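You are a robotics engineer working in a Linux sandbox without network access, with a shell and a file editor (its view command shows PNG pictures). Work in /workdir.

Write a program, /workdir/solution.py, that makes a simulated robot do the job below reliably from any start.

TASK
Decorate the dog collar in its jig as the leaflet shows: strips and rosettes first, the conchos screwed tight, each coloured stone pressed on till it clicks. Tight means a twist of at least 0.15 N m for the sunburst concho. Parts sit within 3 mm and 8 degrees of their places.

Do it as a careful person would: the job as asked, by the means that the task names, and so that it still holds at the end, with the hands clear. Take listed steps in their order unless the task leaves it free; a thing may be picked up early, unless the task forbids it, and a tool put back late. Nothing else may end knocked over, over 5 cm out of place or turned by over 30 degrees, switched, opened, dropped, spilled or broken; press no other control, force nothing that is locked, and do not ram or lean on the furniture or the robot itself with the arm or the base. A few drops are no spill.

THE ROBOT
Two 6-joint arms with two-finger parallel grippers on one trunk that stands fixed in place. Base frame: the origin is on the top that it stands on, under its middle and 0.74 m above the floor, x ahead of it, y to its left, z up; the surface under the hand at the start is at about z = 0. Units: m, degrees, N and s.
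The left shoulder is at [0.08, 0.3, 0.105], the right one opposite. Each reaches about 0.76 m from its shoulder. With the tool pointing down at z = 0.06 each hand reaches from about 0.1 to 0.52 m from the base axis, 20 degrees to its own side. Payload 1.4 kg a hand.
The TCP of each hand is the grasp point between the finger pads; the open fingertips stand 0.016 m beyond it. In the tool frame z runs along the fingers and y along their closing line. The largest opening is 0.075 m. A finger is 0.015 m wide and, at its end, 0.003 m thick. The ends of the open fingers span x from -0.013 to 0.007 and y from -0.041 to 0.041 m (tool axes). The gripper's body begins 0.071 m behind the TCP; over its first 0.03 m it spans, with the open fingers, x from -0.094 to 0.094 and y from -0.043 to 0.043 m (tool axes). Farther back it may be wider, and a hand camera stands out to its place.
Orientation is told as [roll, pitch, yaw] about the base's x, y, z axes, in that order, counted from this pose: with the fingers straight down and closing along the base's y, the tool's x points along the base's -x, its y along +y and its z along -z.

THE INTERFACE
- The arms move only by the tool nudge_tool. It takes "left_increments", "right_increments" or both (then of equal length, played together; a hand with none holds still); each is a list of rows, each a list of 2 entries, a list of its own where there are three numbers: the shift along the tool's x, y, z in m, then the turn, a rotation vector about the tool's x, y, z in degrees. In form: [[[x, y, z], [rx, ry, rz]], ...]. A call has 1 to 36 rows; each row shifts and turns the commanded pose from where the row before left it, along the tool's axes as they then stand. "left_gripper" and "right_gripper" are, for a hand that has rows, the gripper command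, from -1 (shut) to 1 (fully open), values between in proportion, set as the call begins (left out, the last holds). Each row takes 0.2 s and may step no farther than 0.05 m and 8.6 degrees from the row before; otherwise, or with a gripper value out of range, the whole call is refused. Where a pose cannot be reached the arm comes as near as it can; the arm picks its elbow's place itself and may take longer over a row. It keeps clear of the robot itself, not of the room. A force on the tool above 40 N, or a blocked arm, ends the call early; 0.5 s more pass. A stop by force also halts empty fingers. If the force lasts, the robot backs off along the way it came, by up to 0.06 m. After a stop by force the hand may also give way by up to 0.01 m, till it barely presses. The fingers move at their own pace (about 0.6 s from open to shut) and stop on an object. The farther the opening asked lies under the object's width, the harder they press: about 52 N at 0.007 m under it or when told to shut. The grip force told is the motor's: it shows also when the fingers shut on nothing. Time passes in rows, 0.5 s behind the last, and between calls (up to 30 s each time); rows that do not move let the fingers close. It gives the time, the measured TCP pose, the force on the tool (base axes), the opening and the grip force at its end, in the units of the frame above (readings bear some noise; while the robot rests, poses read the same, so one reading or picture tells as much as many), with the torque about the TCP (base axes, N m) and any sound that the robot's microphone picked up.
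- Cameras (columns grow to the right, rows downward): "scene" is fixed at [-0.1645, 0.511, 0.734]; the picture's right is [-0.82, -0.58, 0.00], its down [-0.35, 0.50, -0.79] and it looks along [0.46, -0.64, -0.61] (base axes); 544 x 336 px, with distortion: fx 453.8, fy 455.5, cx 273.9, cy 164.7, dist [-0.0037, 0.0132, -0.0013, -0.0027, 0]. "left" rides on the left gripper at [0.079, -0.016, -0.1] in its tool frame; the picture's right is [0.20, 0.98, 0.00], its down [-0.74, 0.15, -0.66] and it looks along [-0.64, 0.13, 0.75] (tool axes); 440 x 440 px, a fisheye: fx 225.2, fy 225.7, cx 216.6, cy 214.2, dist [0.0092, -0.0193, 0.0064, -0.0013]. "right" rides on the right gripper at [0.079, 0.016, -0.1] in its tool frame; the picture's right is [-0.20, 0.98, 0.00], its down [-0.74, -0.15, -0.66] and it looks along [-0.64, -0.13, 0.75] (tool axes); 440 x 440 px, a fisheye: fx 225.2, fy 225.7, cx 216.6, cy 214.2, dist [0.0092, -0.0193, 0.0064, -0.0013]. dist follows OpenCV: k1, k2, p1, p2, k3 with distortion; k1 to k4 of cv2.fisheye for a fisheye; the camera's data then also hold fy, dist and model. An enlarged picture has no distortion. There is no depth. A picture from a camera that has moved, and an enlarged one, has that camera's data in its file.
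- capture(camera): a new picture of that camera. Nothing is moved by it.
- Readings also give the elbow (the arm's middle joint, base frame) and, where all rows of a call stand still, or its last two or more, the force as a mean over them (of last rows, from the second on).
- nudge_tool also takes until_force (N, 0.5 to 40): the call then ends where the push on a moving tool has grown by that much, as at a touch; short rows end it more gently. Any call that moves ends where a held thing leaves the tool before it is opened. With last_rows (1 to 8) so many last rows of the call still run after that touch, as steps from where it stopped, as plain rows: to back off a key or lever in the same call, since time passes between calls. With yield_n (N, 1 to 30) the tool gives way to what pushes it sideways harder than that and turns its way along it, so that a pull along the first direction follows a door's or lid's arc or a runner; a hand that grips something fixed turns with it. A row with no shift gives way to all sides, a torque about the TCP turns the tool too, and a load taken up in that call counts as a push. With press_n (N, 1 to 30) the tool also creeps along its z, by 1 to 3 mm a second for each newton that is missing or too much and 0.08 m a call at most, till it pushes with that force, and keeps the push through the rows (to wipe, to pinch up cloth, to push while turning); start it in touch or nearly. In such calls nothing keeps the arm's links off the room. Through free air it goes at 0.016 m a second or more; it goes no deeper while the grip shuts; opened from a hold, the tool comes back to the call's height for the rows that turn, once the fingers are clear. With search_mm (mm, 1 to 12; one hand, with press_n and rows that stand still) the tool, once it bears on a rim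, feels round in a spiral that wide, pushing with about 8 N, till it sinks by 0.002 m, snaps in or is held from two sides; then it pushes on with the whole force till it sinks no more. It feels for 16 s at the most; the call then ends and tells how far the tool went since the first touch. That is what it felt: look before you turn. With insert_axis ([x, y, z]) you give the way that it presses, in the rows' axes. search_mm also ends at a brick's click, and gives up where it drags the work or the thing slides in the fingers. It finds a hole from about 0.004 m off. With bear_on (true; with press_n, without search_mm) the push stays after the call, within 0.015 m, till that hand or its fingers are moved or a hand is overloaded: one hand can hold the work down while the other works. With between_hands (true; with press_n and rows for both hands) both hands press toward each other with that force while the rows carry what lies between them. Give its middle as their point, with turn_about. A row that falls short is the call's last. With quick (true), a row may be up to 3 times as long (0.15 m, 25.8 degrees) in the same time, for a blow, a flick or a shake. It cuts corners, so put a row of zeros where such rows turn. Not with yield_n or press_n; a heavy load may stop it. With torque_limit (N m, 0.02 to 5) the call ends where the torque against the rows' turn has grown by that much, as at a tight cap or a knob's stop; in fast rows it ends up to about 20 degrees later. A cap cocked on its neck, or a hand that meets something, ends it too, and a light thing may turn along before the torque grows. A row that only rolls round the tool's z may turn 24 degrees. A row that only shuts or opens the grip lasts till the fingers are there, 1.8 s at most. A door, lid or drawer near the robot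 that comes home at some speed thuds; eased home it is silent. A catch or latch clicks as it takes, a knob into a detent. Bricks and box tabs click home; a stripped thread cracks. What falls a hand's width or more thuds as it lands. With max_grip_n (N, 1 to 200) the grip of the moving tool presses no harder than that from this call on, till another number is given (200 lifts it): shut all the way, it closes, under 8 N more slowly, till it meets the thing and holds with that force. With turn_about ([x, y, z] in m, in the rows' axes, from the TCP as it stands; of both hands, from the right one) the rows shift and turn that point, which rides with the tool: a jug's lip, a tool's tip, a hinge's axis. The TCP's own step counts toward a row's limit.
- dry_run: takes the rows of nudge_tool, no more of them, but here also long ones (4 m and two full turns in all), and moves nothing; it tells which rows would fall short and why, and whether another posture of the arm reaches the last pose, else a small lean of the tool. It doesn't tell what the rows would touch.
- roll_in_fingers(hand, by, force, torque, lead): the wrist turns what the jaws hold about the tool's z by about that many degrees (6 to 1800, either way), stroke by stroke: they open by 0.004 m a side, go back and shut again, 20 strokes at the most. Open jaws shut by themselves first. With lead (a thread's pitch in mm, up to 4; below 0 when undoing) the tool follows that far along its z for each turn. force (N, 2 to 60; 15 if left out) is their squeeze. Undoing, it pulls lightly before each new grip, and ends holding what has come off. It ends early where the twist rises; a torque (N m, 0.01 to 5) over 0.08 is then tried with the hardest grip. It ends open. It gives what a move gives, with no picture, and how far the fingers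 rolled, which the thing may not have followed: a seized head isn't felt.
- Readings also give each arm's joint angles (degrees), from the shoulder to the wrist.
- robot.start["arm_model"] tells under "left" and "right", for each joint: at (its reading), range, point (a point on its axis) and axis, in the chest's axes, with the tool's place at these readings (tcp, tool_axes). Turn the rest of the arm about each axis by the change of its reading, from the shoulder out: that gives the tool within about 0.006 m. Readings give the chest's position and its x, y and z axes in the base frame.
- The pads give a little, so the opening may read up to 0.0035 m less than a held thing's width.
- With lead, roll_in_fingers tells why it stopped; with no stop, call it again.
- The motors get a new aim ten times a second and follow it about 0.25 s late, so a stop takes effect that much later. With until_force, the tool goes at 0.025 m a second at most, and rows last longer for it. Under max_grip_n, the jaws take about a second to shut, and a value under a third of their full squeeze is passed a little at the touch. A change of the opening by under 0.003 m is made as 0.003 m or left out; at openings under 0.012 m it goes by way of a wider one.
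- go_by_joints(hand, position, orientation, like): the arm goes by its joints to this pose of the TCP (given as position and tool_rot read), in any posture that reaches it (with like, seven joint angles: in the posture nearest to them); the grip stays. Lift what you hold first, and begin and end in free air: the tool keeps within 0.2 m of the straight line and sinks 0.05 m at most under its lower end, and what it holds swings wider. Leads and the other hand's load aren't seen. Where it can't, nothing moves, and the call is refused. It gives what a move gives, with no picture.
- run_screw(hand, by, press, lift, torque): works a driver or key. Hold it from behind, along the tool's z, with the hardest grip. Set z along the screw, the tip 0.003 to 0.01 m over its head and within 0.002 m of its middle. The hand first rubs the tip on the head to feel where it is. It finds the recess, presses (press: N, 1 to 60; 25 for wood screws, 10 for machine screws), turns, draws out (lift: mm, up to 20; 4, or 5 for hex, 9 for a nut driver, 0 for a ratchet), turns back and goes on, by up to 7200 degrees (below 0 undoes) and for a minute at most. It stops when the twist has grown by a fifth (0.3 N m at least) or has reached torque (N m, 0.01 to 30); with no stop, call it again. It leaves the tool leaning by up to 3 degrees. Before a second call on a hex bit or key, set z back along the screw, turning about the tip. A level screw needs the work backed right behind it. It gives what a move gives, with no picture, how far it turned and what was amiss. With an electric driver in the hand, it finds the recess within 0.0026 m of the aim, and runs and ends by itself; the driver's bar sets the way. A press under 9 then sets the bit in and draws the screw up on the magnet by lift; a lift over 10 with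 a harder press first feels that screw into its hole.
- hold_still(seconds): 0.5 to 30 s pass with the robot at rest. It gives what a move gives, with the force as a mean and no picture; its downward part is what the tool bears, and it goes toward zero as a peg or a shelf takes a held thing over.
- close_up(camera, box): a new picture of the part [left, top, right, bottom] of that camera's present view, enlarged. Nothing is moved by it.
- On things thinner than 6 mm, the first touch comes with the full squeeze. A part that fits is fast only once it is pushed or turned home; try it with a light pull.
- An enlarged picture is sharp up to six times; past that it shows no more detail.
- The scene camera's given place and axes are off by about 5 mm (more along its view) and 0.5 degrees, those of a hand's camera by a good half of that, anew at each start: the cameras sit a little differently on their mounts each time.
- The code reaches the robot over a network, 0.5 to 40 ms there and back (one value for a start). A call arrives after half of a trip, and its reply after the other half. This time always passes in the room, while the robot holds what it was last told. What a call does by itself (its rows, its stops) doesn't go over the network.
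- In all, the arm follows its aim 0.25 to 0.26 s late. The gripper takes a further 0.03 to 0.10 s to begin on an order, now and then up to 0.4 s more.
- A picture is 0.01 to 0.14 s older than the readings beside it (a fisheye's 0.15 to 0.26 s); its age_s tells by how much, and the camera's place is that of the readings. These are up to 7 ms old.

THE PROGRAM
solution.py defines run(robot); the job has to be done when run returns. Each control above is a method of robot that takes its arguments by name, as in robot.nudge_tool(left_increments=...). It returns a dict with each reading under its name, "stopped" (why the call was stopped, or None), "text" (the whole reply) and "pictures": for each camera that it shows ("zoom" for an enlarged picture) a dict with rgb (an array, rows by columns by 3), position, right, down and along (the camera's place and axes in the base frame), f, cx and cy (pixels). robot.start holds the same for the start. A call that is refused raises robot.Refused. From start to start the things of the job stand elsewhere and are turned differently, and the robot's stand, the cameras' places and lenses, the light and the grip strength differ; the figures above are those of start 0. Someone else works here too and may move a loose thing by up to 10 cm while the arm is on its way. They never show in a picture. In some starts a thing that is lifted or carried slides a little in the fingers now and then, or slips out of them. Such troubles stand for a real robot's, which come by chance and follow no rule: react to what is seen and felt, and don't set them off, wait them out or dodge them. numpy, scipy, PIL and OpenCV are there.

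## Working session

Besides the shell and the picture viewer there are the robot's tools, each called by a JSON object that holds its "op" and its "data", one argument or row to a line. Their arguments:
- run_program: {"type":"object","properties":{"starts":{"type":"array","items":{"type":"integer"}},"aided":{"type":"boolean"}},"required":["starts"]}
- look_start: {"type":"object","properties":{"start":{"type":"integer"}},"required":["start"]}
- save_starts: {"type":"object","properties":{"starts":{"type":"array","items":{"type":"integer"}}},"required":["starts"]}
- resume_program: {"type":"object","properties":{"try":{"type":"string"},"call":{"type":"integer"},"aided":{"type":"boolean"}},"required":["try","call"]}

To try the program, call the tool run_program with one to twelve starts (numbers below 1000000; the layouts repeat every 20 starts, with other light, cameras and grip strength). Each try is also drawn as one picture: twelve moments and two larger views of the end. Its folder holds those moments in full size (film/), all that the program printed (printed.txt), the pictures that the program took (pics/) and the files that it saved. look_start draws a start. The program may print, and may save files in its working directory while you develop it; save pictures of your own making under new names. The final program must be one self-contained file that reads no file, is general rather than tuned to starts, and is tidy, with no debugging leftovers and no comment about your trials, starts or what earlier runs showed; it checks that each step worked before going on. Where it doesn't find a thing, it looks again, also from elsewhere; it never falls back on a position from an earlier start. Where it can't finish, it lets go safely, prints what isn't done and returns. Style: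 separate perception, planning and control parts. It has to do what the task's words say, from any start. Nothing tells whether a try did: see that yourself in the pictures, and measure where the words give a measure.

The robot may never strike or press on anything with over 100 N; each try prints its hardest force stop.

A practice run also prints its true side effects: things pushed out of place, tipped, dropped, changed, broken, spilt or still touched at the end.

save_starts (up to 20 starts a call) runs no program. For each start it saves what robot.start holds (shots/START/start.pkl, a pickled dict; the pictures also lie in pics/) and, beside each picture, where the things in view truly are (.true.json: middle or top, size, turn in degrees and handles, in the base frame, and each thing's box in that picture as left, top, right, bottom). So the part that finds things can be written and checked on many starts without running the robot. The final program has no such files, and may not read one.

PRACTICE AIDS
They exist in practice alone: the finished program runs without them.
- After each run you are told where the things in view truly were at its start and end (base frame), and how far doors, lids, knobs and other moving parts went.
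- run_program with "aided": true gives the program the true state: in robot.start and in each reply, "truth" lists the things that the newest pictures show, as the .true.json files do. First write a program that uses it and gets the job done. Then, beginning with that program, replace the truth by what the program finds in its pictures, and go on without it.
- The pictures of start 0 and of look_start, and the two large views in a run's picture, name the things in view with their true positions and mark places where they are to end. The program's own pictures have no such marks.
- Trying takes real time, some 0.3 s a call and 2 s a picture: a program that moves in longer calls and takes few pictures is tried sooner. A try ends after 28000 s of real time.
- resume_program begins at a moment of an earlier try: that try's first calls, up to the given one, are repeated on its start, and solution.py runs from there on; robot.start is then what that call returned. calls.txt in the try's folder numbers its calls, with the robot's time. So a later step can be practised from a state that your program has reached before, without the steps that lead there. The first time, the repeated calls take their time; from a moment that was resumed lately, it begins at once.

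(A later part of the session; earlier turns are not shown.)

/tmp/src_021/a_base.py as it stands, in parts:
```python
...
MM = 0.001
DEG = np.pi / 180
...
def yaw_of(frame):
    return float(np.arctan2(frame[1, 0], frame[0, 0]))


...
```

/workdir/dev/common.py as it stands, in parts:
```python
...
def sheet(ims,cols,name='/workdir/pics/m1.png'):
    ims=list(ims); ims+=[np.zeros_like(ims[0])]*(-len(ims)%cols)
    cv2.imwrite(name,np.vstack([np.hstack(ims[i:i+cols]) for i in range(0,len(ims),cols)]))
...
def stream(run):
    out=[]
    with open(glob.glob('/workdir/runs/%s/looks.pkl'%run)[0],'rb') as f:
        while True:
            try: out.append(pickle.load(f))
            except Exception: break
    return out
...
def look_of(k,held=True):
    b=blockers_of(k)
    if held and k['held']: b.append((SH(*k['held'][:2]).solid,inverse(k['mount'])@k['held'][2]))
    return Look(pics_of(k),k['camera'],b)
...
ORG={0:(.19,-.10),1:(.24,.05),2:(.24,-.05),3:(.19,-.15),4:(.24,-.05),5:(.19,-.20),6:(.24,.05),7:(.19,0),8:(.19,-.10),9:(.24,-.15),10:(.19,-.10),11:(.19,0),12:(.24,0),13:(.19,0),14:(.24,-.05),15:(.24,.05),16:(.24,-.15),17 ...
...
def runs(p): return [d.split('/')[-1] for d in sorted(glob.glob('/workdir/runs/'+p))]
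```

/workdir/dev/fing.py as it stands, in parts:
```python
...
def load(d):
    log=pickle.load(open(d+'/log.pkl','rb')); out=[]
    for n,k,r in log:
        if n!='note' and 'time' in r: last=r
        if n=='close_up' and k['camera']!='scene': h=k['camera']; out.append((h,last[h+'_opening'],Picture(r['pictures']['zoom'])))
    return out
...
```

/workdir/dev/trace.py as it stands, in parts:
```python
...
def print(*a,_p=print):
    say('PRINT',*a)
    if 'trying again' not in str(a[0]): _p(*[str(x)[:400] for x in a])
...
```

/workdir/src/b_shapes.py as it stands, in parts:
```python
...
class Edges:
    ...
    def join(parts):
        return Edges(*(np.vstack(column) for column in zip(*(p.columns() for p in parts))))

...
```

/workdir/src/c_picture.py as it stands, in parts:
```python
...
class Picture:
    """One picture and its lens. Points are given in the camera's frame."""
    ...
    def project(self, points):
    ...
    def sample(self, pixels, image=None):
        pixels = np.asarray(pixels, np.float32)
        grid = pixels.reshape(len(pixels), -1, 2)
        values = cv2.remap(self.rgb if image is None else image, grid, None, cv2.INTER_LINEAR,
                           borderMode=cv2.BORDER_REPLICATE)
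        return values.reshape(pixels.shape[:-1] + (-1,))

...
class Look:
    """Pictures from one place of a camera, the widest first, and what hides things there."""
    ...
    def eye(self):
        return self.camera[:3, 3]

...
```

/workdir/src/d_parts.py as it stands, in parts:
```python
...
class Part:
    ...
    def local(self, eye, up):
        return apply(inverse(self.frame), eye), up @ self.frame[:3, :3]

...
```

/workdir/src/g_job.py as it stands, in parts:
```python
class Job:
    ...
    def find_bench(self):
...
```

{"op": "run_program", "data": {
  "starts": [165,160,166,148,150,151,152,153,154,155,156,159],
  "aided": true
}}

```text
start 165: the program ran to its end; ended at 2524 s after 1055 calls; force stops 0; side effects: none; picture: runs/030_start165/film.png
truly, at the start (base frame, m): leather overlay strip middle [0.335, -0.035, 0.018], turned -90.0 degrees; leather overlay strip middle [0.325, -0.384, 0.018], turned -85.0 degrees; leather rosette middle [0.275, -0.125, 0.018], turned -90.0 degrees; leather rosette middle [0.275, -0.415, 0.018], turned -90.0 degrees; leather rosette middle [0.275, -0.005, 0.018], turned -90.0 degrees; sunburst concho middle [0.318, -0.18, 0.013], turned 116.0 degrees; sunburst concho middle [0.248, -0.473, 0.005], turned -84.0 degrees; sunburst concho middle [0.406, -0.281, 0.005], turned 155.0 degrees; stone stud middle [0.281, -0.233, 0.014], turned -134.0 degrees; stone stud middle [0.369, -0.206, 0.01], turned 28.0 degrees; stone stud middle [0.406, -0.215, 0.006], turned -4.0 degrees; stone stud middle [0.241, -0.245, 0.006], turned -144.0 degrees; stone stud middle [0.413, -0.113, 0.006], turned -177.0 degrees; stone stud middle [0.357, -0.485, 0.006], turned 59.0 degrees; steel butt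 ring middle [0.32, 0.28, 0.005], turned -90.0 degrees; knurled pommel nut middle [0.315, 0.205, 0.011], turned 90.0 degrees
truly, at the end (base frame, m): leather overlay strip middle [0.189, -0.329, 0.015], turned -90.0 degrees; leather overlay strip middle [0.189, -0.073, 0.015], turned -90.0 degrees; leather rosette middle [0.19, -0.147, 0.015], turned -90.0 degrees; leather rosette middle [0.189, -0.2, 0.015], turned -113.0 degrees; leather rosette middle [0.19, -0.255, 0.015], turned -89.0 degrees; sunburst concho middle [0.189, -0.147, 0.022], turned -63.0 degrees; sunburst concho middle [0.189, -0.255, 0.022], turned -58.0 degrees; sunburst concho middle [0.189, -0.201, 0.022], turned 88.0 degrees; stone stud middle [0.189, -0.041, 0.023], turned -119.0 degrees; stone stud middle [0.19, -0.329, 0.023], turned 26.0 degrees; stone stud middle [0.189, -0.105, 0.023], turned 12.0 degrees; stone stud middle [0.19, -0.297, 0.023], turned 174.0 degrees; stone stud middle [0.189, -0.072, 0.023], turned -165.0 degrees; stone stud middle [0.19, -0.361, 0.023], turned 59.0 degrees; leather handle ring middle [0.25, 0.295, 0.007], turned -90.0 degrees; leather handle ring middle [0.24, 0.225, 0.007], turned -90.0 degrees
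The collar is decorated.
calls 1055 sim 2523.5 real 4358

start 160: the program ran to its end; ended at 2133 s after 851 calls; force stops 0; side effects: none; picture: runs/030_start160/film.png
truly, at the start (base frame, m): leather overlay strip middle [0.34, 0.042, 0.018], turned -87.0 degrees; leather overlay strip middle [0.346, -0.282, 0.018], turned -90.0 degrees; leather rosette middle [0.275, -0.025, 0.018], turned -90.0 degrees; leather rosette middle [0.275, -0.315, 0.018], turned -90.0 degrees; leather rosette middle [0.275, 0.095, 0.018], turned -90.0 degrees; sunburst concho middle [0.257, 0.239, 0.005], turned 98.0 degrees; sunburst concho middle [0.235, -0.425, 0.005], turned -144.0 degrees; sunburst concho middle [0.255, -0.162, 0.013], turned 159.0 degrees; stone stud middle [0.309, -0.374, 0.006], turned -79.0 degrees; stone stud middle [0.384, -0.301, 0.006], turned -111.0 degrees; stone stud middle [0.285, -0.231, 0.014], turned -171.0 degrees; stone stud middle [0.398, -0.194, 0.006], turned -45.0 degrees; stone stud middle [0.39, -0.012, 0.006], turned 142.0 degrees; stone stud middle [0.315, 0.143, 0.01], turned 160.0 degrees; knurled pommel nut middle [0.315, 0.305, 0.011], turned 90.0 degrees; steel butt ring middle [0.32, 0.38, 0.005], turned -90.0 degrees
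truly, at the end (base frame, m): leather overlay strip middle [0.189, -0.229, 0.015], turned -90.0 degrees; leather overlay strip middle [0.189, 0.027, 0.015], turned -90.0 degrees; leather rosette middle [0.189, -0.047, 0.015], turned -90.0 degrees; leather rosette middle [0.189, -0.101, 0.015], turned -90.0 degrees; leather rosette middle [0.189, -0.155, 0.015], turned -91.0 degrees; sunburst concho middle [0.19, -0.155, 0.022], turned -56.0 degrees; sunburst concho middle [0.19, -0.101, 0.022], turned 17.0 degrees; sunburst concho middle [0.189, -0.047, 0.022], turned -41.0 degrees; stone stud middle [0.189, 0.059, 0.023], turned -80.0 degrees; stone stud middle [0.189, 0.027, 0.023], turned -109.0 degrees; stone stud middle [0.189, -0.005, 0.023], turned -169.0 degrees; stone stud middle [0.19, -0.197, 0.023], turned -32.0 degrees; stone stud middle [0.19, -0.229, 0.023], turned 140.0 degrees; stone stud middle [0.19, -0.261, 0.023], turned 132.0 degrees; leather handle ring middle [0.24, 0.325, 0.007], turned -90.0 degrees; steel butt ring middle [0.32, 0.38, 0.005], turned -90.0 degrees
The collar is decorated.
calls 851 sim 2132.7 real 3746

start 166: the program ran to its end; ended at 2188 s after 844 calls; force stops 0; side effects: none; picture: runs/030_start166/film.png
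truly, at the start (base frame, m): leather overlay strip middle [0.375, 0.209, 0.018], turned -86.0 degrees; leather overlay strip middle [0.357, -0.07, 0.01], turned -99.0 degrees; leather rosette middle [0.325, 0.125, 0.018], turned -90.0 degrees; leather rosette middle [0.325, -0.165, 0.018], turned -90.0 degrees; leather rosette middle [0.325, 0.245, 0.018], turned -90.0 degrees; sunburst concho middle [0.431, 0.223, 0.005], turned -69.0 degrees; sunburst concho middle [0.292, -0.091, 0.01], turned 27.0 degrees; sunburst concho middle [0.359, -0.235, 0.005], turned -131.0 degrees; stone stud middle [0.433, -0.09, 0.006], turned 35.0 degrees; stone stud middle [0.395, 0.038, 0.014], turned -136.0 degrees; stone stud middle [0.284, 0.079, 0.006], turned -84.0 degrees; stone stud middle [0.408, -0.281, 0.006], turned -11.0 degrees; stone stud middle [0.376, 0.096, 0.014], turned -102.0 degrees; stone stud middle [0.452, -0.026, 0.006], turned 7.0 degrees; knurled pommel nut middle [0.365, 0.455, 0.011], turned 90.0 degrees; leather handle ring middle [0.29, 0.475, 0.007], turned -90.0 degrees
truly, at the end (base frame, m): leather overlay strip middle [0.239, 0.178, 0.015], turned -90.0 degrees; leather overlay strip middle [0.239, -0.078, 0.015], turned -90.0 degrees; leather rosette middle [0.239, 0.103, 0.015], turned -68.0 degrees; leather rosette middle [0.24, 0.049, 0.015], turned -91.0 degrees; leather rosette middle [0.24, -0.005, 0.015], turned -91.0 degrees; sunburst concho middle [0.239, 0.103, 0.022], turned -20.0 degrees; sunburst concho middle [0.24, -0.005, 0.022], turned 179.0 degrees; sunburst concho middle [0.239, 0.049, 0.022], turned 24.0 degrees; stone stud middle [0.24, -0.111, 0.023], turned 36.0 degrees; stone stud middle [0.24, -0.079, 0.023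], turned -136.0 degrees; stone stud middle [0.24, -0.047, 0.023], turned -78.0 degrees; stone stud middle [0.239, 0.145, 0.023], turned -39.0 degrees; stone stud middle [0.239, 0.177, 0.023], turned -100.0 degrees; stone stud middle [0.239, 0.209, 0.023], turned 0.0 degrees; leather handle ring middle [0.29, 0.475, 0.007], turned -90.0 degrees; knurled pommel nut middle [0.365, 0.455, 0.011], turned 90.0 degrees
The collar is decorated.
calls 844 sim 2188.4 real 3884

start 148: the program ran to its end; ended at 1845 s after 763 calls; force stops 0; side effects: none; picture: runs/030_start148/film.png
truly, at the start (base frame, m): leather overlay strip middle [0.337, 0.062, 0.018], turned -86.0 degrees; leather overlay strip middle [0.337, -0.283, 0.018], turned -87.0 degrees; leather rosette middle [0.275, -0.025, 0.018], turned -90.0 degrees; leather rosette middle [0.275, -0.315, 0.018], turned -90.0 degrees; leather rosette middle [0.275, 0.095, 0.018], turned -90.0 degrees; sunburst concho middle [0.137, 0.187, 0.005], turned -102.0 degrees; sunburst concho middle [0.398, -0.281, 0.005], turned 53.0 degrees; sunburst concho middle [0.295, -0.43, 0.005], turned -9.0 degrees; stone stud middle [0.407, -0.067, 0.006], turned 59.0 degrees; stone stud middle [0.392, -0.126, 0.006], turned -86.0 degrees; stone stud middle [0.296, -0.188, 0.014], turned 171.0 degrees; stone stud middle [0.315, -0.11, 0.014], turned -177.0 degrees; stone stud middle [0.404, 0.016, 0.006], turned -138.0 degrees; stone stud middle [0.236, -0.118, 0.006], turned 113.0 degrees; knurled pommel nut middle [0.315, 0.305, 0.011], turned 90.0 degrees; steel butt ring middle [0.32, 0.38, 0.005], turned -90.0 degrees
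truly, at the end (base frame, m): leather overlay strip middle [0.191, 0.027, 0.015], turned -90.0 degrees; leather overlay strip middle [0.19, -0.228, 0.015], turned -90.0 degrees; leather rosette middle [0.191, -0.046, 0.015], turned 0.0 degrees; leather rosette middle [0.191, -0.101, 0.015], turned -112.0 degrees; leather rosette middle [0.19, -0.155, 0.015], turned -44.0 degrees; sunburst concho middle [0.19, -0.046, 0.022], turned -75.0 degrees; sunburst concho middle [0.191, -0.154, 0.022], turned 118.0 degrees; sunburst concho middle [0.19, -0.1, 0.022], turned 147.0 degrees; stone stud middle [0.191, -0.26, 0.023], turned 59.0 degrees; stone stud middle [0.19, 0.028, 0.023], turned -84.0 degrees; stone stud middle [0.191, -0.196, 0.023], turned 173.0 degrees; stone stud middle [0.19, -0.004, 0.023], turned -177.0 degrees; stone stud middle [0.191, -0.228, 0.023], turned -137.0 degrees; stone stud middle [0.19, 0.06, 0.023], turned 111.0 degrees; leather handle ring middle [0.25, 0.395, 0.007], turned -90.0 degrees; leather handle ring middle [0.24, 0.325, 0.007], turned -90.0 degrees
The collar is decorated.
calls 763 sim 1844.9 real 3434

start 150: the program ran to its end; ended at 1933 s after 786 calls; force stops 0; side effects: none; picture: runs/030_start150/film.png
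truly, at the start (base frame, m): leather overlay strip middle [0.336, 0.057, 0.018], turned -86.0 degrees; leather overlay strip middle [0.328, -0.201, 0.01], turned -91.0 degrees; leather rosette middle [0.275, -0.025, 0.018], turned -90.0 degrees; leather rosette middle [0.275, -0.315, 0.018], turned -90.0 degrees; leather rosette middle [0.275, 0.095, 0.018], turned -90.0 degrees; sunburst concho middle [0.261, -0.099, 0.013], turned 128.0 degrees; sunburst concho middle [0.276, -0.23, 0.013], turned -105.0 degrees; stone stud middle [0.377, 0.046, 0.006], turned 93.0 degrees; stone stud middle [0.301, 0.205, 0.006], turned -89.0 degrees; stone stud middle [0.124, -0.036, 0.006], turned -65.0 degrees; stone stud middle [0.408, -0.116, 0.006], turned -77.0 degrees; stone stud middle [0.412, -0.308, 0.006], turned -39.0 degrees; stone stud middle [0.397, -0.031, 0.006], turned 61.0 degrees; knurled pommel nut middle [0.315, 0.305, 0.011], turned 90.0 degrees; steel butt ring middle [0.32, 0.38, 0.005], turned -90.0 degrees; leather handle ring middle [0.24, 0.325, 0.007], turned -90.0 degrees
truly, at the end (base frame, m): leather overlay strip middle [0.189, 0.027, 0.015], turned -90.0 degrees; leather overlay strip middle [0.189, -0.229, 0.015], turned -90.0 degrees; leather rosette middle [0.19, -0.155, 0.015], turned -45.0 degrees; leather rosette middle [0.19, -0.1, 0.015], turned -90.0 degrees; leather rosette middle [0.19, -0.046, 0.015], turned -45.0 degrees; sunburst concho middle [0.19, -0.046, 0.022], turned -85.0 degrees; sunburst concho middle [0.19, -0.1, 0.022], turned -16.0 degrees; sunburst concho middle [0.19, -0.154, 0.022], turned 167.0 degrees; stone stud middle [0.19, 0.06, 0.023], turned 93.0 degrees; stone stud middle [0.19, 0.028, 0.023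], turned -89.0 degrees; stone stud middle [0.19, -0.004, 0.023], turned -64.0 degrees; stone stud middle [0.19, -0.196, 0.023], turned -63.0 degrees; stone stud middle [0.19, -0.228, 0.023], turned -44.0 degrees; stone stud middle [0.19, -0.26, 0.023], turned 75.0 degrees; steel butt ring middle [0.32, 0.38, 0.005], turned -90.0 degrees; knurled pommel nut middle [0.315, 0.305, 0.011], turned 90.0 degrees
The collar is decorated.
calls 786 sim 1933.3 real 3483

start 151: the program ran to its end; ended at 1746 s after 739 calls; force stops 0; side effects: none; picture: runs/030_start151/film.png
truly, at the start (base frame, m): leather overlay strip middle [0.335, 0.165, 0.018], turned -90.0 degrees; leather overlay strip middle [0.335, -0.185, 0.018], turned -90.0 degrees; leather rosette middle [0.275, 0.075, 0.018], turned -90.0 degrees; leather rosette middle [0.275, -0.215, 0.018], turned -90.0 degrees; leather rosette middle [0.275, 0.195, 0.018], turned -90.0 degrees; sunburst concho middle [0.329, 0.057, 0.013], turned -19.0 degrees; sunburst concho middle [0.257, -0.349, 0.005], turned 88.0 degrees; sunburst concho middle [0.323, -0.044, 0.013], turned -93.0 degrees; stone stud middle [0.309, -0.324, 0.006], turned -66.0 degrees; stone stud middle [0.401, -0.196, 0.006], turned -164.0 degrees; stone stud middle [0.395, -0.002, 0.006], turned -179.0 degrees; stone stud middle [0.307, -0.109, 0.014], turned 4.0 degrees; stone stud middle [0.33, -0.283, 0.006], turned 6.0 degrees; stone stud middle [0.247, 0.242, 0.006], turned -12.0 degrees; knurled pommel nut middle [0.315, 0.405, 0.011], turned 90.0 degrees; steel butt ring middle [0.32, 0.48, 0.005], turned -90.0 degrees
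truly, at the end (base frame, m): leather overlay strip middle [0.19, 0.127, 0.015], turned -90.0 degrees; leather overlay strip middle [0.189, -0.129, 0.015], turned -90.0 degrees; leather rosette middle [0.19, 0.053, 0.015], turned -113.0 degrees; leather rosette middle [0.189, -0.001, 0.015], turned -134.0 degrees; leather rosette middle [0.19, -0.055, 0.015], turned -135.0 degrees; sunburst concho middle [0.189, 0.053, 0.022], turned 44.0 degrees; sunburst concho middle [0.189, -0.001, 0.022], turned -120.0 degrees; sunburst concho middle [0.189, -0.055, 0.022], turned -13.0 degrees; stone stud middle [0.189, -0.161, 0.023], turned -67.0 degrees; stone stud middle [0.189, -0.129, 0.023], turned -150.0 degrees; stone stud middle [0.189, -0.097, 0.023], turned -178.0 degrees; stone stud middle [0.189, 0.095, 0.023], turned 4.0 degrees; stone stud middle [0.189, 0.127, 0.023], turned 9.0 degrees; stone stud middle [0.189, 0.159, 0.023], turned -11.0 degrees; knurled pommel nut middle [0.315, 0.405, 0.011], turned 90.0 degrees; dog collar middle [0.189, -0.013, 0.015], turned -90.0 degrees
The collar is decorated.
calls 739 sim 1745.8 real 3063

start 152: the program ran to its end; ended at 1836 s after 757 calls; force stops 0; side effects: none; picture: runs/030_start152/film.png
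truly, at the start (base frame, m): leather overlay strip middle [0.381, 0.141, 0.017], turned -93.0 degrees; leather overlay strip middle [0.38, -0.13, 0.015], turned -93.0 degrees; leather rosette middle [0.325, 0.075, 0.018], turned -90.0 degrees; leather rosette middle [0.325, -0.215, 0.018], turned -90.0 degrees; leather rosette middle [0.325, 0.195, 0.018], turned -90.0 degrees; sunburst concho middle [0.306, 0.275, 0.005], turned -4.0 degrees; sunburst concho middle [0.337, -0.025, 0.013], turned -113.0 degrees; sunburst concho middle [0.324, -0.107, 0.013], turned -84.0 degrees; stone stud middle [0.438, 0.072, 0.006], turned 9.0 degrees; stone stud middle [0.371, 0.306, 0.006], turned -36.0 degrees; stone stud middle [0.31, -0.351, 0.006], turned 124.0 degrees; stone stud middle [0.439, -0.119, 0.006], turned 81.0 degrees; stone stud middle [0.43, -0.015, 0.006], turned 49.0 degrees; stone stud middle [0.188, -0.322, 0.006], turned -121.0 degrees; knurled pommel nut middle [0.365, 0.405, 0.011], turned 90.0 degrees; leather handle ring middle [0.29, 0.425, 0.007], turned -90.0 degrees
truly, at the end (base frame, m): leather overlay strip middle [0.24, 0.127, 0.015], turned -90.0 degrees; leather overlay strip middle [0.239, -0.129, 0.015], turned -90.0 degrees; leather rosette middle [0.24, 0.053, 0.015], turned -66.0 degrees; leather rosette middle [0.24, -0.001, 0.015], turned -90.0 degrees; leather rosette middle [0.24, -0.055, 0.015], turned -114.0 degrees; sunburst concho middle [0.24, -0.001, 0.022], turned 43.0 degrees; sunburst concho middle [0.24, -0.055, 0.022], turned 46.0 degrees; sunburst concho middle [0.24, 0.053, 0.022], turned 74.0 degrees; stone stud middle [0.24, 0.159, 0.023], turned 10.0 degrees; stone stud middle [0.24, 0.127, 0.023], turned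 -37.0 degrees; stone stud middle [0.24, 0.095, 0.023], turned 128.0 degrees; stone stud middle [0.239, -0.097, 0.023], turned 80.0 degrees; stone stud middle [0.239, -0.129, 0.023], turned 46.0 degrees; stone stud middle [0.239, -0.161, 0.023], turned -121.0 degrees; leather handle ring middle [0.22, 0.435, 0.007], turned -90.0 degrees; leather handle ring middle [0.29, 0.425, 0.007], turned -90.0 degrees
The collar is decorated.
calls 757 sim 1836.2 real 3238

start 153: the program ran to its end; ended at 1872 s after 775 calls; force stops 0; side effects: none; picture: runs/030_start153/film.png
truly, at the start (base frame, m): leather overlay strip middle [0.339, 0.157, 0.018], turned -93.0 degrees; leather overlay strip middle [0.339, -0.187, 0.018], turned -84.0 degrees; leather rosette middle [0.275, 0.075, 0.018], turned -90.0 degrees; leather rosette middle [0.275, -0.215, 0.018], turned -90.0 degrees; leather rosette middle [0.275, 0.195, 0.018], turned -90.0 degrees; sunburst concho middle [0.326, 0.304, 0.005], turned -75.0 degrees; sunburst concho middle [0.398, -0.156, 0.005], turned -14.0 degrees; sunburst concho middle [0.247, -0.044, 0.012], turned -47.0 degrees; stone stud middle [0.391, 0.166, 0.006], turned 57.0 degrees; stone stud middle [0.268, 0.289, 0.006], turned 144.0 degrees; stone stud middle [0.409, 0.042, 0.006], turned -10.0 degrees; stone stud middle [0.238, 0.143, 0.006], turned 21.0 degrees; stone stud middle [0.4, -0.27, 0.006], turned 126.0 degrees; stone stud middle [0.303, -0.092, 0.014], turned -70.0 degrees; knurled pommel nut middle [0.315, 0.405, 0.011], turned 90.0 degrees; steel butt ring middle [0.32, 0.48, 0.005], turned -90.0 degrees
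truly, at the end (base frame, m): leather overlay strip middle [0.19, 0.126, 0.015], turned -90.0 degrees; leather overlay strip middle [0.19, -0.13, 0.015], turned -90.0 degrees; leather rosette middle [0.19, -0.055, 0.015], turned -132.0 degrees; leather rosette middle [0.189, -0.001, 0.015], turned -91.0 degrees; leather rosette middle [0.19, 0.052, 0.015], turned -44.0 degrees; sunburst concho middle [0.19, 0.053, 0.022], turned 1.0 degrees; sunburst concho middle [0.19, -0.001, 0.022], turned 148.0 degrees; sunburst concho middle [0.19, -0.055, 0.022], turned 113.0 degrees; stone stud middle [0.19, 0.159, 0.023], turned 57.0 degrees; stone stud middle [0.19, 0.127, 0.023], turned 144.0 degrees; stone stud middle [0.19, -0.097, 0.023], turned -8.0 degrees; stone stud middle [0.19, 0.095, 0.023], turned 20.0 degrees; stone stud middle [0.19, -0.129, 0.023], turned 125.0 degrees; stone stud middle [0.189, -0.161, 0.023], turned -69.0 degrees; leather handle ring middle [0.24, 0.425, 0.007], turned -90.0 degrees; knurled pommel nut middle [0.315, 0.405, 0.011], turned 90.0 degrees
The collar is decorated.
calls 775 sim 1872.0 real 3495

start 154: the program ran to its end; ended at 2243 s after 887 calls; force stops 0; side effects: none; picture: runs/030_start154/film.png
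truly, at the start (base frame, m): leather overlay strip middle [0.385, 0.115, 0.018], turned -90.0 degrees; leather overlay strip middle [0.349, -0.149, 0.01], turned -84.0 degrees; leather rosette middle [0.325, 0.025, 0.018], turned -90.0 degrees; leather rosette middle [0.325, -0.265, 0.018], turned -90.0 degrees; leather rosette middle [0.325, 0.145, 0.018], turned -90.0 degrees; sunburst concho middle [0.334, -0.318, 0.009], turned -118.0 degrees; sunburst concho middle [0.436, -0.208, 0.005], turned 48.0 degrees; stone stud middle [0.405, -0.389, 0.006], turned -86.0 degrees; stone stud middle [0.286, -0.185, 0.006], turned -161.0 degrees; stone stud middle [0.447, -0.117, 0.006], turned -177.0 degrees; stone stud middle [0.442, -0.013, 0.006], turned 130.0 degrees; stone stud middle [0.462, 0.08, 0.006], turned -101.0 degrees; stone stud middle [0.405, 0.193, 0.01], turned 123.0 degrees; knurled pommel nut middle [0.365, 0.355, 0.011], turned 90.0 degrees; leather handle ring middle [0.29, 0.375, 0.007], turned -90.0 degrees; steel butt ring middle [0.37, 0.43, 0.005], turned -90.0 degrees
truly, at the end (base frame, m): leather overlay strip middle [0.24, 0.077, 0.015], turned -90.0 degrees; leather overlay strip middle [0.24, -0.178, 0.015], turned -90.0 degrees; leather rosette middle [0.24, 0.004, 0.015], turned -114.0 degrees; leather rosette middle [0.241, -0.05, 0.015], turned -90.0 degrees; leather rosette middle [0.239, -0.104, 0.015], turned -91.0 degrees; sunburst concho middle [0.24, -0.104, 0.022], turned 19.0 degrees; sunburst concho middle [0.24, -0.05, 0.022], turned -43.0 degrees; sunburst concho middle [0.24, 0.004, 0.022], turned -153.0 degrees; stone stud middle [0.24, 0.11, 0.023], turned -84.0 degrees; stone stud middle [0.24, 0.078, 0.023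], turned -162.0 degrees; stone stud middle [0.24, 0.046, 0.023], turned -175.0 degrees; stone stud middle [0.24, -0.146, 0.023], turned 131.0 degrees; stone stud middle [0.24, -0.178, 0.023], turned -130.0 degrees; stone stud middle [0.24, -0.21, 0.023], turned 101.0 degrees; leather handle ring middle [0.22, 0.385, 0.007], turned -90.0 degrees; knurled pommel nut middle [0.365, 0.355, 0.011], turned 90.0 degrees
The collar is decorated.
calls 887 sim 2242.6 real 3851

start 155: the program ran to its end; ended at 2163 s after 846 calls; force stops 0; side effects: none; picture: runs/030_start155/film.png
truly, at the start (base frame, m): leather overlay strip middle [0.375, 0.214, 0.018], turned -91.0 degrees; leather overlay strip middle [0.381, -0.129, 0.018], turned -90.0 degrees; leather rosette middle [0.325, 0.125, 0.018], turned -90.0 degrees; leather rosette middle [0.325, -0.165, 0.018], turned -90.0 degrees; leather rosette middle [0.325, 0.245, 0.018], turned -90.0 degrees; sunburst concho middle [0.28, 0.351, 0.005], turned 31.0 degrees; sunburst concho middle [0.314, -0.058, 0.013], turned -127.0 degrees; sunburst concho middle [0.163, -0.213, 0.005], turned 45.0 degrees; stone stud middle [0.404, -0.026, 0.014], turned -50.0 degrees; stone stud middle [0.461, -0.094, 0.006], turned 18.0 degrees; stone stud middle [0.369, -0.213, 0.01], turned -149.0 degrees; stone stud middle [0.459, -0.026, 0.006], turned -59.0 degrees; stone stud middle [0.465, 0.075, 0.006], turned 99.0 degrees; stone stud middle [0.458, -0.188, 0.006], turned 5.0 degrees; knurled pommel nut middle [0.365, 0.455, 0.011], turned 90.0 degrees; leather handle ring middle [0.29, 0.475, 0.007], turned -90.0 degrees
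truly, at the end (base frame, m): leather overlay strip middle [0.239, 0.178, 0.015], turned -90.0 degrees; leather overlay strip middle [0.239, -0.079, 0.015], turned -90.0 degrees; leather rosette middle [0.24, -0.005, 0.015], turned -116.0 degrees; leather rosette middle [0.239, 0.049, 0.015], turned -90.0 degrees; leather rosette middle [0.239, 0.104, 0.015], turned -91.0 degrees; sunburst concho middle [0.239, 0.103, 0.022], turned 76.0 degrees; sunburst concho middle [0.239, 0.049, 0.022], turned 28.0 degrees; sunburst concho middle [0.239, -0.005, 0.022], turned 103.0 degrees; stone stud middle [0.239, 0.209, 0.023], turned -48.0 degrees; stone stud middle [0.239, -0.079, 0.023], turned 34.0 degrees; stone stud middle [0.239, 0.145, 0.023], turned -91.0 degrees; stone stud middle [0.239, -0.047, 0.023], turned -45.0 degrees; stone stud middle [0.239, 0.177, 0.023], turned 98.0 degrees; stone stud middle [0.239, -0.111, 0.023], turned 19.0 degrees; leather handle ring middle [0.29, 0.475, 0.007], turned -90.0 degrees; leather handle ring middle [0.22, 0.485, 0.007], turned -90.0 degrees
The collar is decorated.
calls 846 sim 2162.5 real 3912

start 156: the program ran to its end; ended at 2119 s after 860 calls; force stops 0; side effects: none; picture: runs/030_start156/film.png
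truly, at the start (base frame, m): leather overlay strip middle [0.395, -0.014, 0.018], turned -87.0 degrees; leather overlay strip middle [0.376, -0.338, 0.018], turned -88.0 degrees; leather rosette middle [0.325, -0.075, 0.018], turned -90.0 degrees; leather rosette middle [0.325, -0.365, 0.018], turned -90.0 degrees; leather rosette middle [0.325, 0.045, 0.018], turned -90.0 degrees; sunburst concho middle [0.433, 0.11, 0.005], turned -132.0 degrees; sunburst concho middle [0.432, -0.302, 0.005], turned 37.0 degrees; sunburst concho middle [0.371, -0.145, 0.013], turned 51.0 degrees; stone stud middle [0.465, -0.367, 0.006], turned 10.0 degrees; stone stud middle [0.243, 0.15, 0.006], turned -42.0 degrees; stone stud middle [0.444, -0.112, 0.006], turned -34.0 degrees; stone stud middle [0.447, -0.002, 0.006], turned 54.0 degrees; stone stud middle [0.178, -0.226, 0.006], turned 9.0 degrees; stone stud middle [0.461, -0.217, 0.006], turned -180.0 degrees; knurled pommel nut middle [0.365, 0.255, 0.011], turned 90.0 degrees; steel butt ring middle [0.37, 0.33, 0.005], turned -90.0 degrees
truly, at the end (base frame, m): leather overlay strip middle [0.24, -0.279, 0.015], turned -89.0 degrees; leather overlay strip middle [0.241, -0.023, 0.015], turned -90.0 degrees; leather rosette middle [0.239, -0.097, 0.015], turned -135.0 degrees; leather rosette middle [0.24, -0.151, 0.015], turned -90.0 degrees; leather rosette middle [0.24, -0.205, 0.015], turned -90.0 degrees; sunburst concho middle [0.24, -0.15, 0.022], turned 59.0 degrees; sunburst concho middle [0.24, -0.096, 0.022], turned -162.0 degrees; sunburst concho middle [0.24, -0.204, 0.022], turned -133.0 degrees; stone stud middle [0.24, -0.31, 0.023], turned 11.0 degrees; stone stud middle [0.24, -0.022, 0.023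], turned -44.0 degrees; stone stud middle [0.24, -0.054, 0.023], turned -34.0 degrees; stone stud middle [0.24, -0.246, 0.023], turned 55.0 degrees; stone stud middle [0.24, -0.278, 0.023], turned 7.0 degrees; stone stud middle [0.24, 0.01, 0.023], turned -179.0 degrees; tapered brass ferrule middle [0.225, 0.355, 0.008], turned -90.0 degrees; leather handle ring middle [0.22, 0.285, 0.007], turned -90.0 degrees
The collar is decorated.
calls 860 sim 2119.0 real 3712

start 159: the program ran to its end; ended at 1940 s after 783 calls; force stops 0; side effects: none; picture: runs/030_start159/film.png
truly, at the start (base frame, m): leather overlay strip middle [0.385, 0.015, 0.018], turned -90.0 degrees; leather overlay strip middle [0.375, -0.28, 0.015], turned -94.0 degrees; leather rosette middle [0.325, -0.075, 0.018], turned -90.0 degrees; leather rosette middle [0.325, -0.365, 0.018], turned -90.0 degrees; leather rosette middle [0.325, 0.045, 0.018], turned -90.0 degrees; sunburst concho middle [0.296, 0.159, 0.005], turned 105.0 degrees; sunburst concho middle [0.457, -0.33, 0.005], turned 109.0 degrees; sunburst concho middle [0.301, -0.187, 0.013], turned -120.0 degrees; stone stud middle [0.494, -0.407, 0.006], turned 44.0 degrees; stone stud middle [0.431, -0.126, 0.006], turned 59.0 degrees; stone stud middle [0.328, -0.446, 0.006], turned 23.0 degrees; stone stud middle [0.466, -0.176, 0.006], turned -98.0 degrees; stone stud middle [0.409, 0.109, 0.006], turned 106.0 degrees; stone stud middle [0.46, -0.074, 0.006], turned -168.0 degrees; knurled pommel nut middle [0.365, 0.255, 0.011], turned 90.0 degrees; steel butt ring middle [0.37, 0.33, 0.005], turned -90.0 degrees
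truly, at the end (base frame, m): leather overlay strip middle [0.24, -0.279, 0.015], turned -90.0 degrees; leather overlay strip middle [0.239, -0.024, 0.015], turned -90.0 degrees; leather rosette middle [0.239, -0.097, 0.015], turned -91.0 degrees; leather rosette middle [0.24, -0.151, 0.015], turned -113.0 degrees; leather rosette middle [0.239, -0.205, 0.015], turned -136.0 degrees; sunburst concho middle [0.239, -0.151, 0.022], turned -90.0 degrees; sunburst concho middle [0.24, -0.205, 0.022], turned 164.0 degrees; sunburst concho middle [0.239, -0.097, 0.022], turned 59.0 degrees; stone stud middle [0.24, -0.311, 0.023], turned 45.0 degrees; stone stud middle [0.24, -0.279, 0.023], turned 60.0 degrees; stone stud middle [0.239, -0.055, 0.023], turned 21.0 degrees; stone stud middle [0.24, -0.247, 0.023], turned -100.0 degrees; stone stud middle [0.239, -0.023, 0.023], turned 105.0 degrees; stone stud middle [0.239, 0.009, 0.023], turned -167.0 degrees; tapered brass ferrule middle [0.225, 0.355, 0.008], turned -90.0 degrees; leather handle ring middle [0.22, 0.285, 0.007], turned -90.0 degrees
The collar is decorated.
calls 783 sim 1940.3 real 3402
```

```bash
cd /workdir/runs; grep TROUBLE 030_*/verbose.txt | cut -c1-150; grep -h HEARD 030_*/verbose.txt | cut -d' ' -f2- | sort | uniq -c; grep -h "stroke" 030_*/verbose.txt | grep -oE "[0-9]+\] 0" | tr -d ']' | awk '$1>30{print $1}' | sort -n | tr '\n' ' '; cd ../dev; cat > u3.py <<'EOF'
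from common import *
ims=[]
for run in runs('030_*')+runs('028_*')[:8]:
    A=stream(run); best=None
    for k in A[:40]:
        l=look_of(k); p=l.pictures[0]
        if k['tag']!='look': continue
        d=abs(l.eye[1]+0.0)+abs(l.eye[0]-0.05)
        if best is None or d<best[0]: best=(d,l)
    l=best[1]; p=l.pictures[0]
    u,v=np.meshgrid(np.linspace(0.42,-0.42,420),np.linspace(0.28,0,140))
    P=np.stack([0.25+0.5*v,u,0.866*v],-1)
    im=p.sample(p.project(l.local(P))); ims.append(im[:,:,::-1].astype(np.uint8).copy())
sheet(ims,4)
EOF
python3 u3.py
```

```text
030_start154/verbose.txt:140 TROUBLE the left hand was stopped: stopped in row 8 (left hand): the held thing left the tool; the commanded pose is now 
030_start154/verbose.txt:546 TROUBLE the left hand was stopped: stopped in row 5 (left hand): the held thing left the tool; the commanded pose is now 
030_start155/verbose.txt:136 TROUBLE the left hand was stopped: stopped in row 10 (left hand): the held thing left the tool; the commanded pose is now
030_start156/verbose.txt:330 TROUBLE the red rosette +0 mm from the middle isn't seen in its place
030_start156/verbose.txt:480 TROUBLE the concho doesn't lie as it seemed to
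030_start156/verbose.txt:616 TROUBLE the black strip +128 mm from the middle isn't seen in its place
030_start165/verbose.txt:273 TROUBLE the rosette didn't find its pin
     72 HEARD snap
33 33 33 34 34 35 35 35 35 35 35 35 36 36 36 36 36 37 37 37 37 37 38 38 39 39 39 39 39 39 40 41 41 43 43 43 
```

View /workdir/runs/030_start155/film.png

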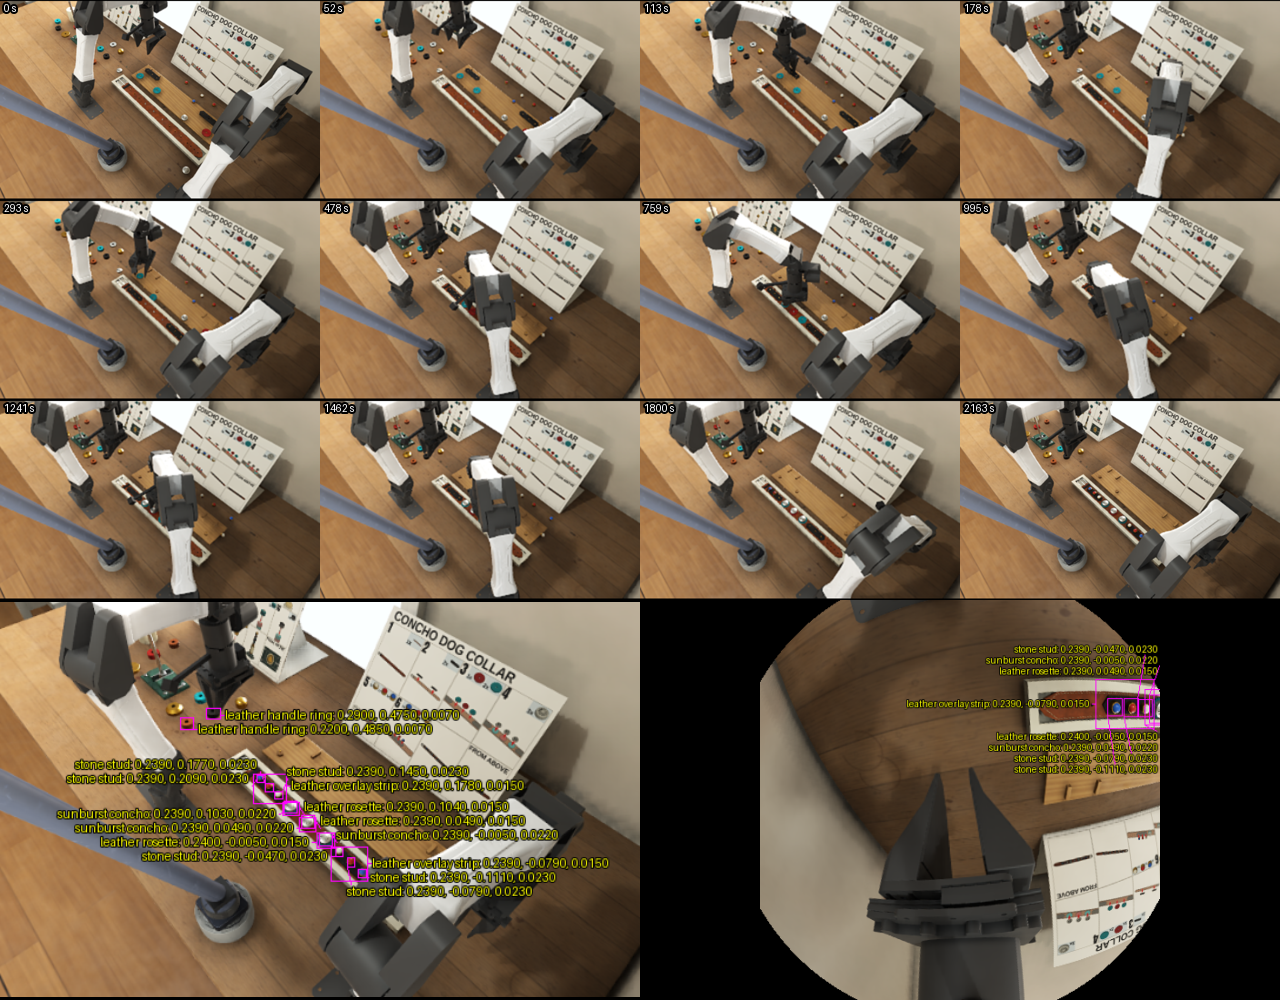

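View /workdir/pics/m1.png

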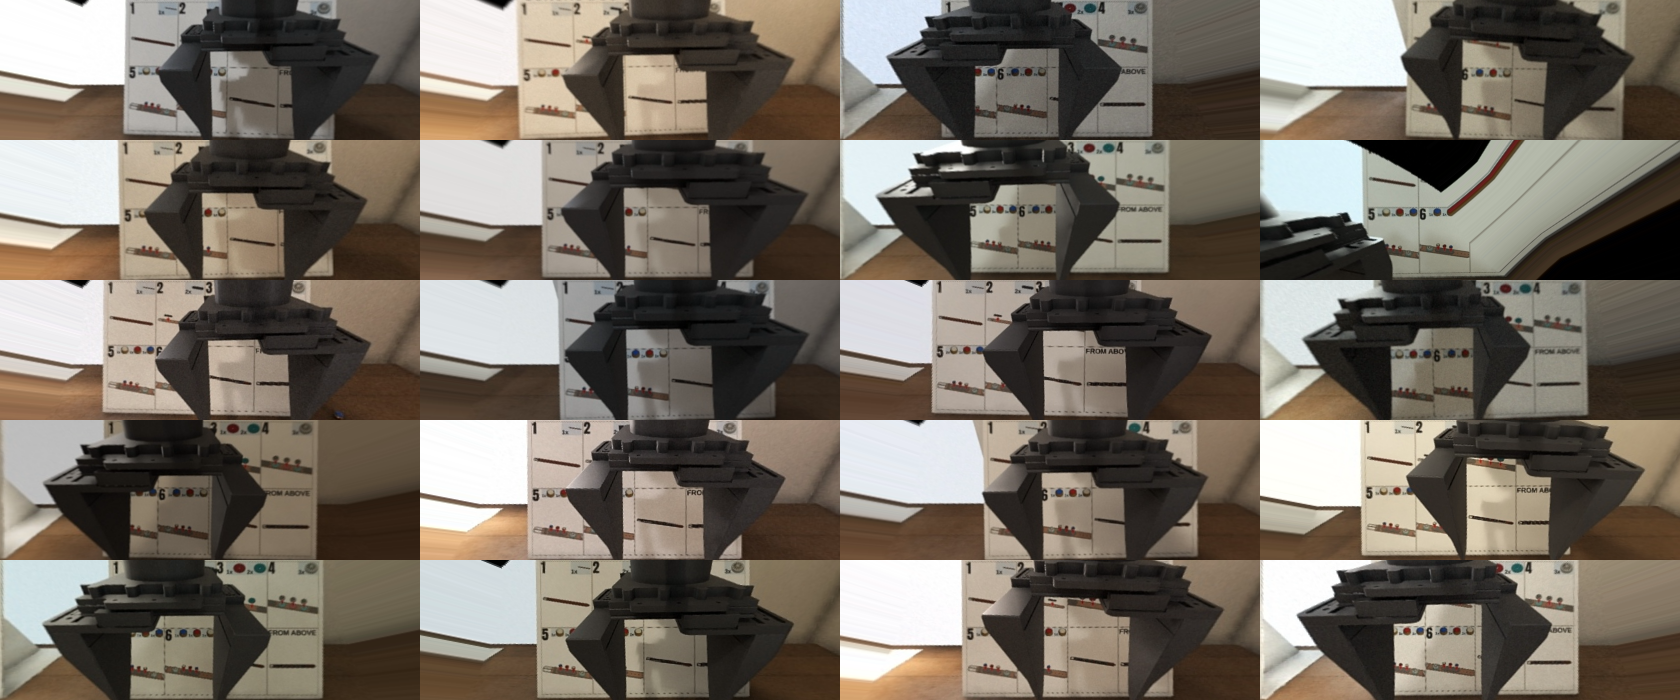

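```bash
cd /workdir/runs; f(){ echo == $1; awk -v a=$2 -v b=$3 '$1>=a && $1<=b' $1/verbose.txt | cut -c1-130; }; f 030_start156 326 350 | grep -vE "discover|PRINT"; f 030_start156 612 636 | grep -vE "discover|PRINT"; f 030_start165 240 275 | grep -E "PART|glide"
```

```text
== 030_start156
326   shut 25 0.0255 20.5
328   travel l 3 [-0.0 -1.0 55.1] [42  0  0] err [-0.4  0.8  4.8]
330   look l [-3.8 -1.2 -4.5  0.4 -0.2 -0.2] 0.90
330   held firm 0.67 [ 0.8  0.1 -0.2 -0.6 -0.5  0.0] [ 1.1  0.2 18.0]
330   collar [-0.3 -0.6  0.3  0.1 -0.4 -0.2] 0.59
330   PART at [-4.5 -1.4 37.0] tilt 0.8
330   on rosette None 0.15
330 TROUBLE the red rosette +0 mm from the middle isn't seen in its place
333   JUMP l [-0.0  0.5 -0.5]
333 REST [ 80.9 120.7  26.1] [41  0  0] 0.6202242925427366 8.9s
334   travel l 3 [ 80.9 120.7  41.1] [41  0  0] err [ 0.0  0.7 -0.8]
336   look l [-1.1  3.1  0.6 -0.2 -0.0 -0.1] 0.93
336   held firm 0.72 [ 0.4 -0.1 -0.6  0.5  0.1  0.3] [ 1.5  0.0 17.4]
338   glide [-0.3  0.6  0.7 -0.2  0.1 -0.1] F [-0.2 -0.4 -0.9] q [-13, -7, 34, -22, -29, -18] [1, -19, -3, 8, 7, 0]
342   look l [ 1.1  0.6 -0.5 -0.2  0.1  0.2] 0.89
342   refresh True silver concho [ 80.0 121.1   8.0] t0
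343   travel l 3 [19.4 -0.6 60.3] [41  0  1] err [0.6 0.3 2.7]
345   look l [ 0.3  0.8 -1.1  0.1 -0.3  0.1] 0.92
345   collar [-0.2 -0.1 -0.6  0.0 -0.1 -0.1] 0.84
345   on rosette [-0.0  0.3 -1.0 -3.2  1.8  0.5] 0.66
345 GRASP concho 0.0 ('right', 'silver concho [ 80.0 121.1   8.0] t0', '[ 79.9 121.1  27.0] [0 0 0]', 0.037, 1.3) 0.6s
346   travel l 3 [  8.0 470.0 140.0] [0 0 0] err [-0.2 -0.6 -4.8]
347   travel r 3 [ 79.9 121.1  52.0] [0 0 0] err [ 1.1 -0.3  7.1]
350   look r [ 1.3 -2.2  2.6  0.4 -0.0 -0.3] 0.95
350   refresh False silver concho [ 80.0 121.1   8.0] t0
== 030_start156
612   shut 200 0.0144 54.2
614   travel r 3 [ -1.0 159.3  54.3] [75  0  0] err [1.1 1.0 6.7]
616   look r [ 1.6 -2.4 -6.0 -1.0  0.5 -0.3] 0.85
616   held firm 0.85 [ 0.2 -0.1  0.2 -0.0 -0.1  0.0] [ 0.2 -0.1 18.8]
616   collar [ 0.2 -0.2  0.2  0.0 -0.2 -0.2] 0.77
616   PART at [ 1.6 -2.2 36.0] tilt 0.5
616   on strip None 0.57
616 TROUBLE the black strip +128 mm from the middle isn't seen in its place
619   JUMP r [ 0.1 -0.2 -3.5]
619 REST [ 80.0 160.2  26.8] [75  0  0] 0.3057936001261745 0.6s
620   travel r 3 [ 80.0 160.2  41.8] [75  0  0] err [-2.0  1.8  7.2]
622   look r [-1.7  1.3  1.4 -0.1 -0.2  0.3] 0.94
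622   held firm 0.92 [-0.1  0.0 -0.1  0.0 -0.1  0.0] [ 0.1 -0.0 18.7]
624   glide [ 0.3 -0.3  0.4  0.1  0.0 -0.1] F [-0.1 -1.0 -0.4] q [-11, 0, 14, -6, -4, -3] [2, -11, -6, 2, -2, 3]
628   look r [ 1.1 -0.4 -1.0  0.1  0.2 -0.1] 0.89
628   refresh True blue stone [ 81.1 158.7   8.0] t0
630   travel r 3 [ 19.9 127.8  60.2] [75  0  0] err [ 0.5 -1.6 -2.5]
632   look r [ 0.3 -0.1 -0.5 -0.2  0.2 -0.3] 0.91
632   collar [ 0.3  0.2  0.2 -0.4 -0.1 -0.2] 0.91
632   on strip [ 0.4 -0.2 -0.9  0.3  0.4 -0.3] 0.91
632 GRASP stone 0.16 ('right', 'blue stone [ 81.1 158.7   8.0] t0', '[ 81.1 158.7  27.0] [75  0  0]', 0.026, 1.3) 0.5s
633   travel r 3 [ 81.1 158.7  52.0] [75  0  0] err [-2.6  3.5  7.7]
636   look r [-2.1  1.3  1.4  0.1 -0.3  0.3] 0.95
636   refresh True blue stone [ 80.8 159.1   8.0] t0
247   glide [-1.2 -0.0  1.0  0.1  0.2  0.1] F [ 0.0 -0.4 -0.1] q [0, -5, 19, 13, -14, 3] [3, -17, -9, 2, -6, -6]
253   PART at [ 0.9  2.1 42.2] tilt 0.2
257   PART at [ 0.9 -0.8 25.4] tilt 0.4
259   glide [ 1.1  0.8  6.2  0.2 -0.5  0.3] F [-1.0 -1.0  7.4] q [21, -73, -98, 125, -15, 0] [-3, -4, -7, 4, 4, -8]
261   PART at [ 1.4  1.1 21.6] tilt 2.1
263   glide [-0.7  0.3 -0.1  0.0  0.2  0.0] F [ 0.4 -0.8 -0.2] q [12, 11, 8, 9, -9, 16] [-3, -4, -7, 4, 4, -8]
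267   PART at [ 0.1 -0.9 25.7] tilt 0.6
269   glide [ 2.8  1.1  5.4  0.5 -0.4 -0.2] F [1.5 0.0 5.4] q [-9, -18, -105, 90, -39, 5] [-10, -7, -8, 1, -7, -5]
271   PART at [ 2.7  1.5 21.3] tilt 3.6
273   glide [-0.3 -0.2  0.2 -0.1 -0.1  0.1] F [ 0.2  0.2 -0.5] q [11, -12, 12, 6, 13, -4] [-10, -7, -8, 1, -7, -5]
```

```bash
cd /workdir/dev; cat > u4.py <<'EOF'
from common import *
for s in range(20):
    st=pickle.load(open('/workdir/shots/%d/start.pkl'%s,'rb')); o=np.r_[ORG[s],0]; out=[]
    for c in ('scene','right','left'):
        p=Picture(st['pictures'][c]); b,sc=find_bench(Look([p],p.stated_pose))
        out.append('%s %.2f (%4.0f %4.0f) %3.0f'%(c,sc,*((b[:3,3]-o)[:2]/MM),yaw_of(b)/DEG))
    print(s,' | '.join(out))
EOF
python3 u4.py
```

```text
0 scene 0.69 (   8   -4)   0 | right 0.24 (  -9  -17)   4 | left 0.21 (   4  392)  12
1 scene 0.75 (   2   -6)   0 | right 0.18 ( -79  -50)  26 | left 0.36 (  16   -4)   2
2 scene 0.79 (   6   -6)   0 | right 0.26 ( -11  -19)   4 | left 0.30 ( -91   62) -30
3 scene 0.70 (  -8   -6)   0 | right 0.23 (   7    4)  -6 | left 0.25 (   6  396)  16
4 scene 0.80 (  14  -10)   0 | right 0.25 (  -8   -4)   2 | left 0.27 ( -91   62) -30
5 scene 0.63 (   4   -8)   0 | right 0.23 (  19    2)  -6 | left 0.12 ( 210  690)   2
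6 scene 0.42 (  -2   -6)   0 | right 0.20 ( -11  -11)   4 | left 0.39 (   8   -0)   2
7 scene 0.73 (   8    0)   0 | right 0.15 (  31   18)  -6 | left 0.14 ( -85   72) -30
8 scene 0.76 (   4    4)   0 | right 0.22 (  19    6)  -6 | left 0.13 ( -14  392)   8
9 scene 0.75 (  -2  -10)   0 | right 0.28 (   3    6)  -4 | left 0.30 ( -11  410)  10
10 scene 0.74 (  20   -8)   0 | right 0.25 (  43   16) -10 | left 0.17 (  -3  387)  14
11 scene 0.74 (  -4   16)   0 | right 0.09 ( 186  -93) -26 | left 0.15 ( -81   60) -30
12 scene 0.78 (  -2    4)   0 | right 0.21 ( -82  -50)  24 | left 0.29 ( -95   72) -30
13 scene 0.78 (   0    8)   0 | right 0.10 ( 228 -144)   0 | left 0.11 ( 296 -120)   0
14 scene 0.77 (  -2   -2)   0 | right 0.24 ( -15  -15)   4 | left 0.35 ( -79   66) -30
15 scene 0.63 (   6   10)   0 | right 0.18 (  -8   -4)   2 | left 0.36 (  -0   -4)   2
16 scene 0.74 (   2  -22)   0 | right 0.32 (  12   -4)  -2 | left 0.31 ( -14  406)   6
17 scene 0.53 (   2   -2)   0 | right 0.21 (  35    9)  -8 | left 0.39 (  20   -0)   2
18 scene 0.75 (  14    4)   0 | right 0.20 (  11    8)  -4 | left 0.31 ( -87   64) -28
19 scene 0.76 (  10    2)   0 | right 0.35 (  19   14)  -4 | left 0.26 (  -7  402)  10
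```

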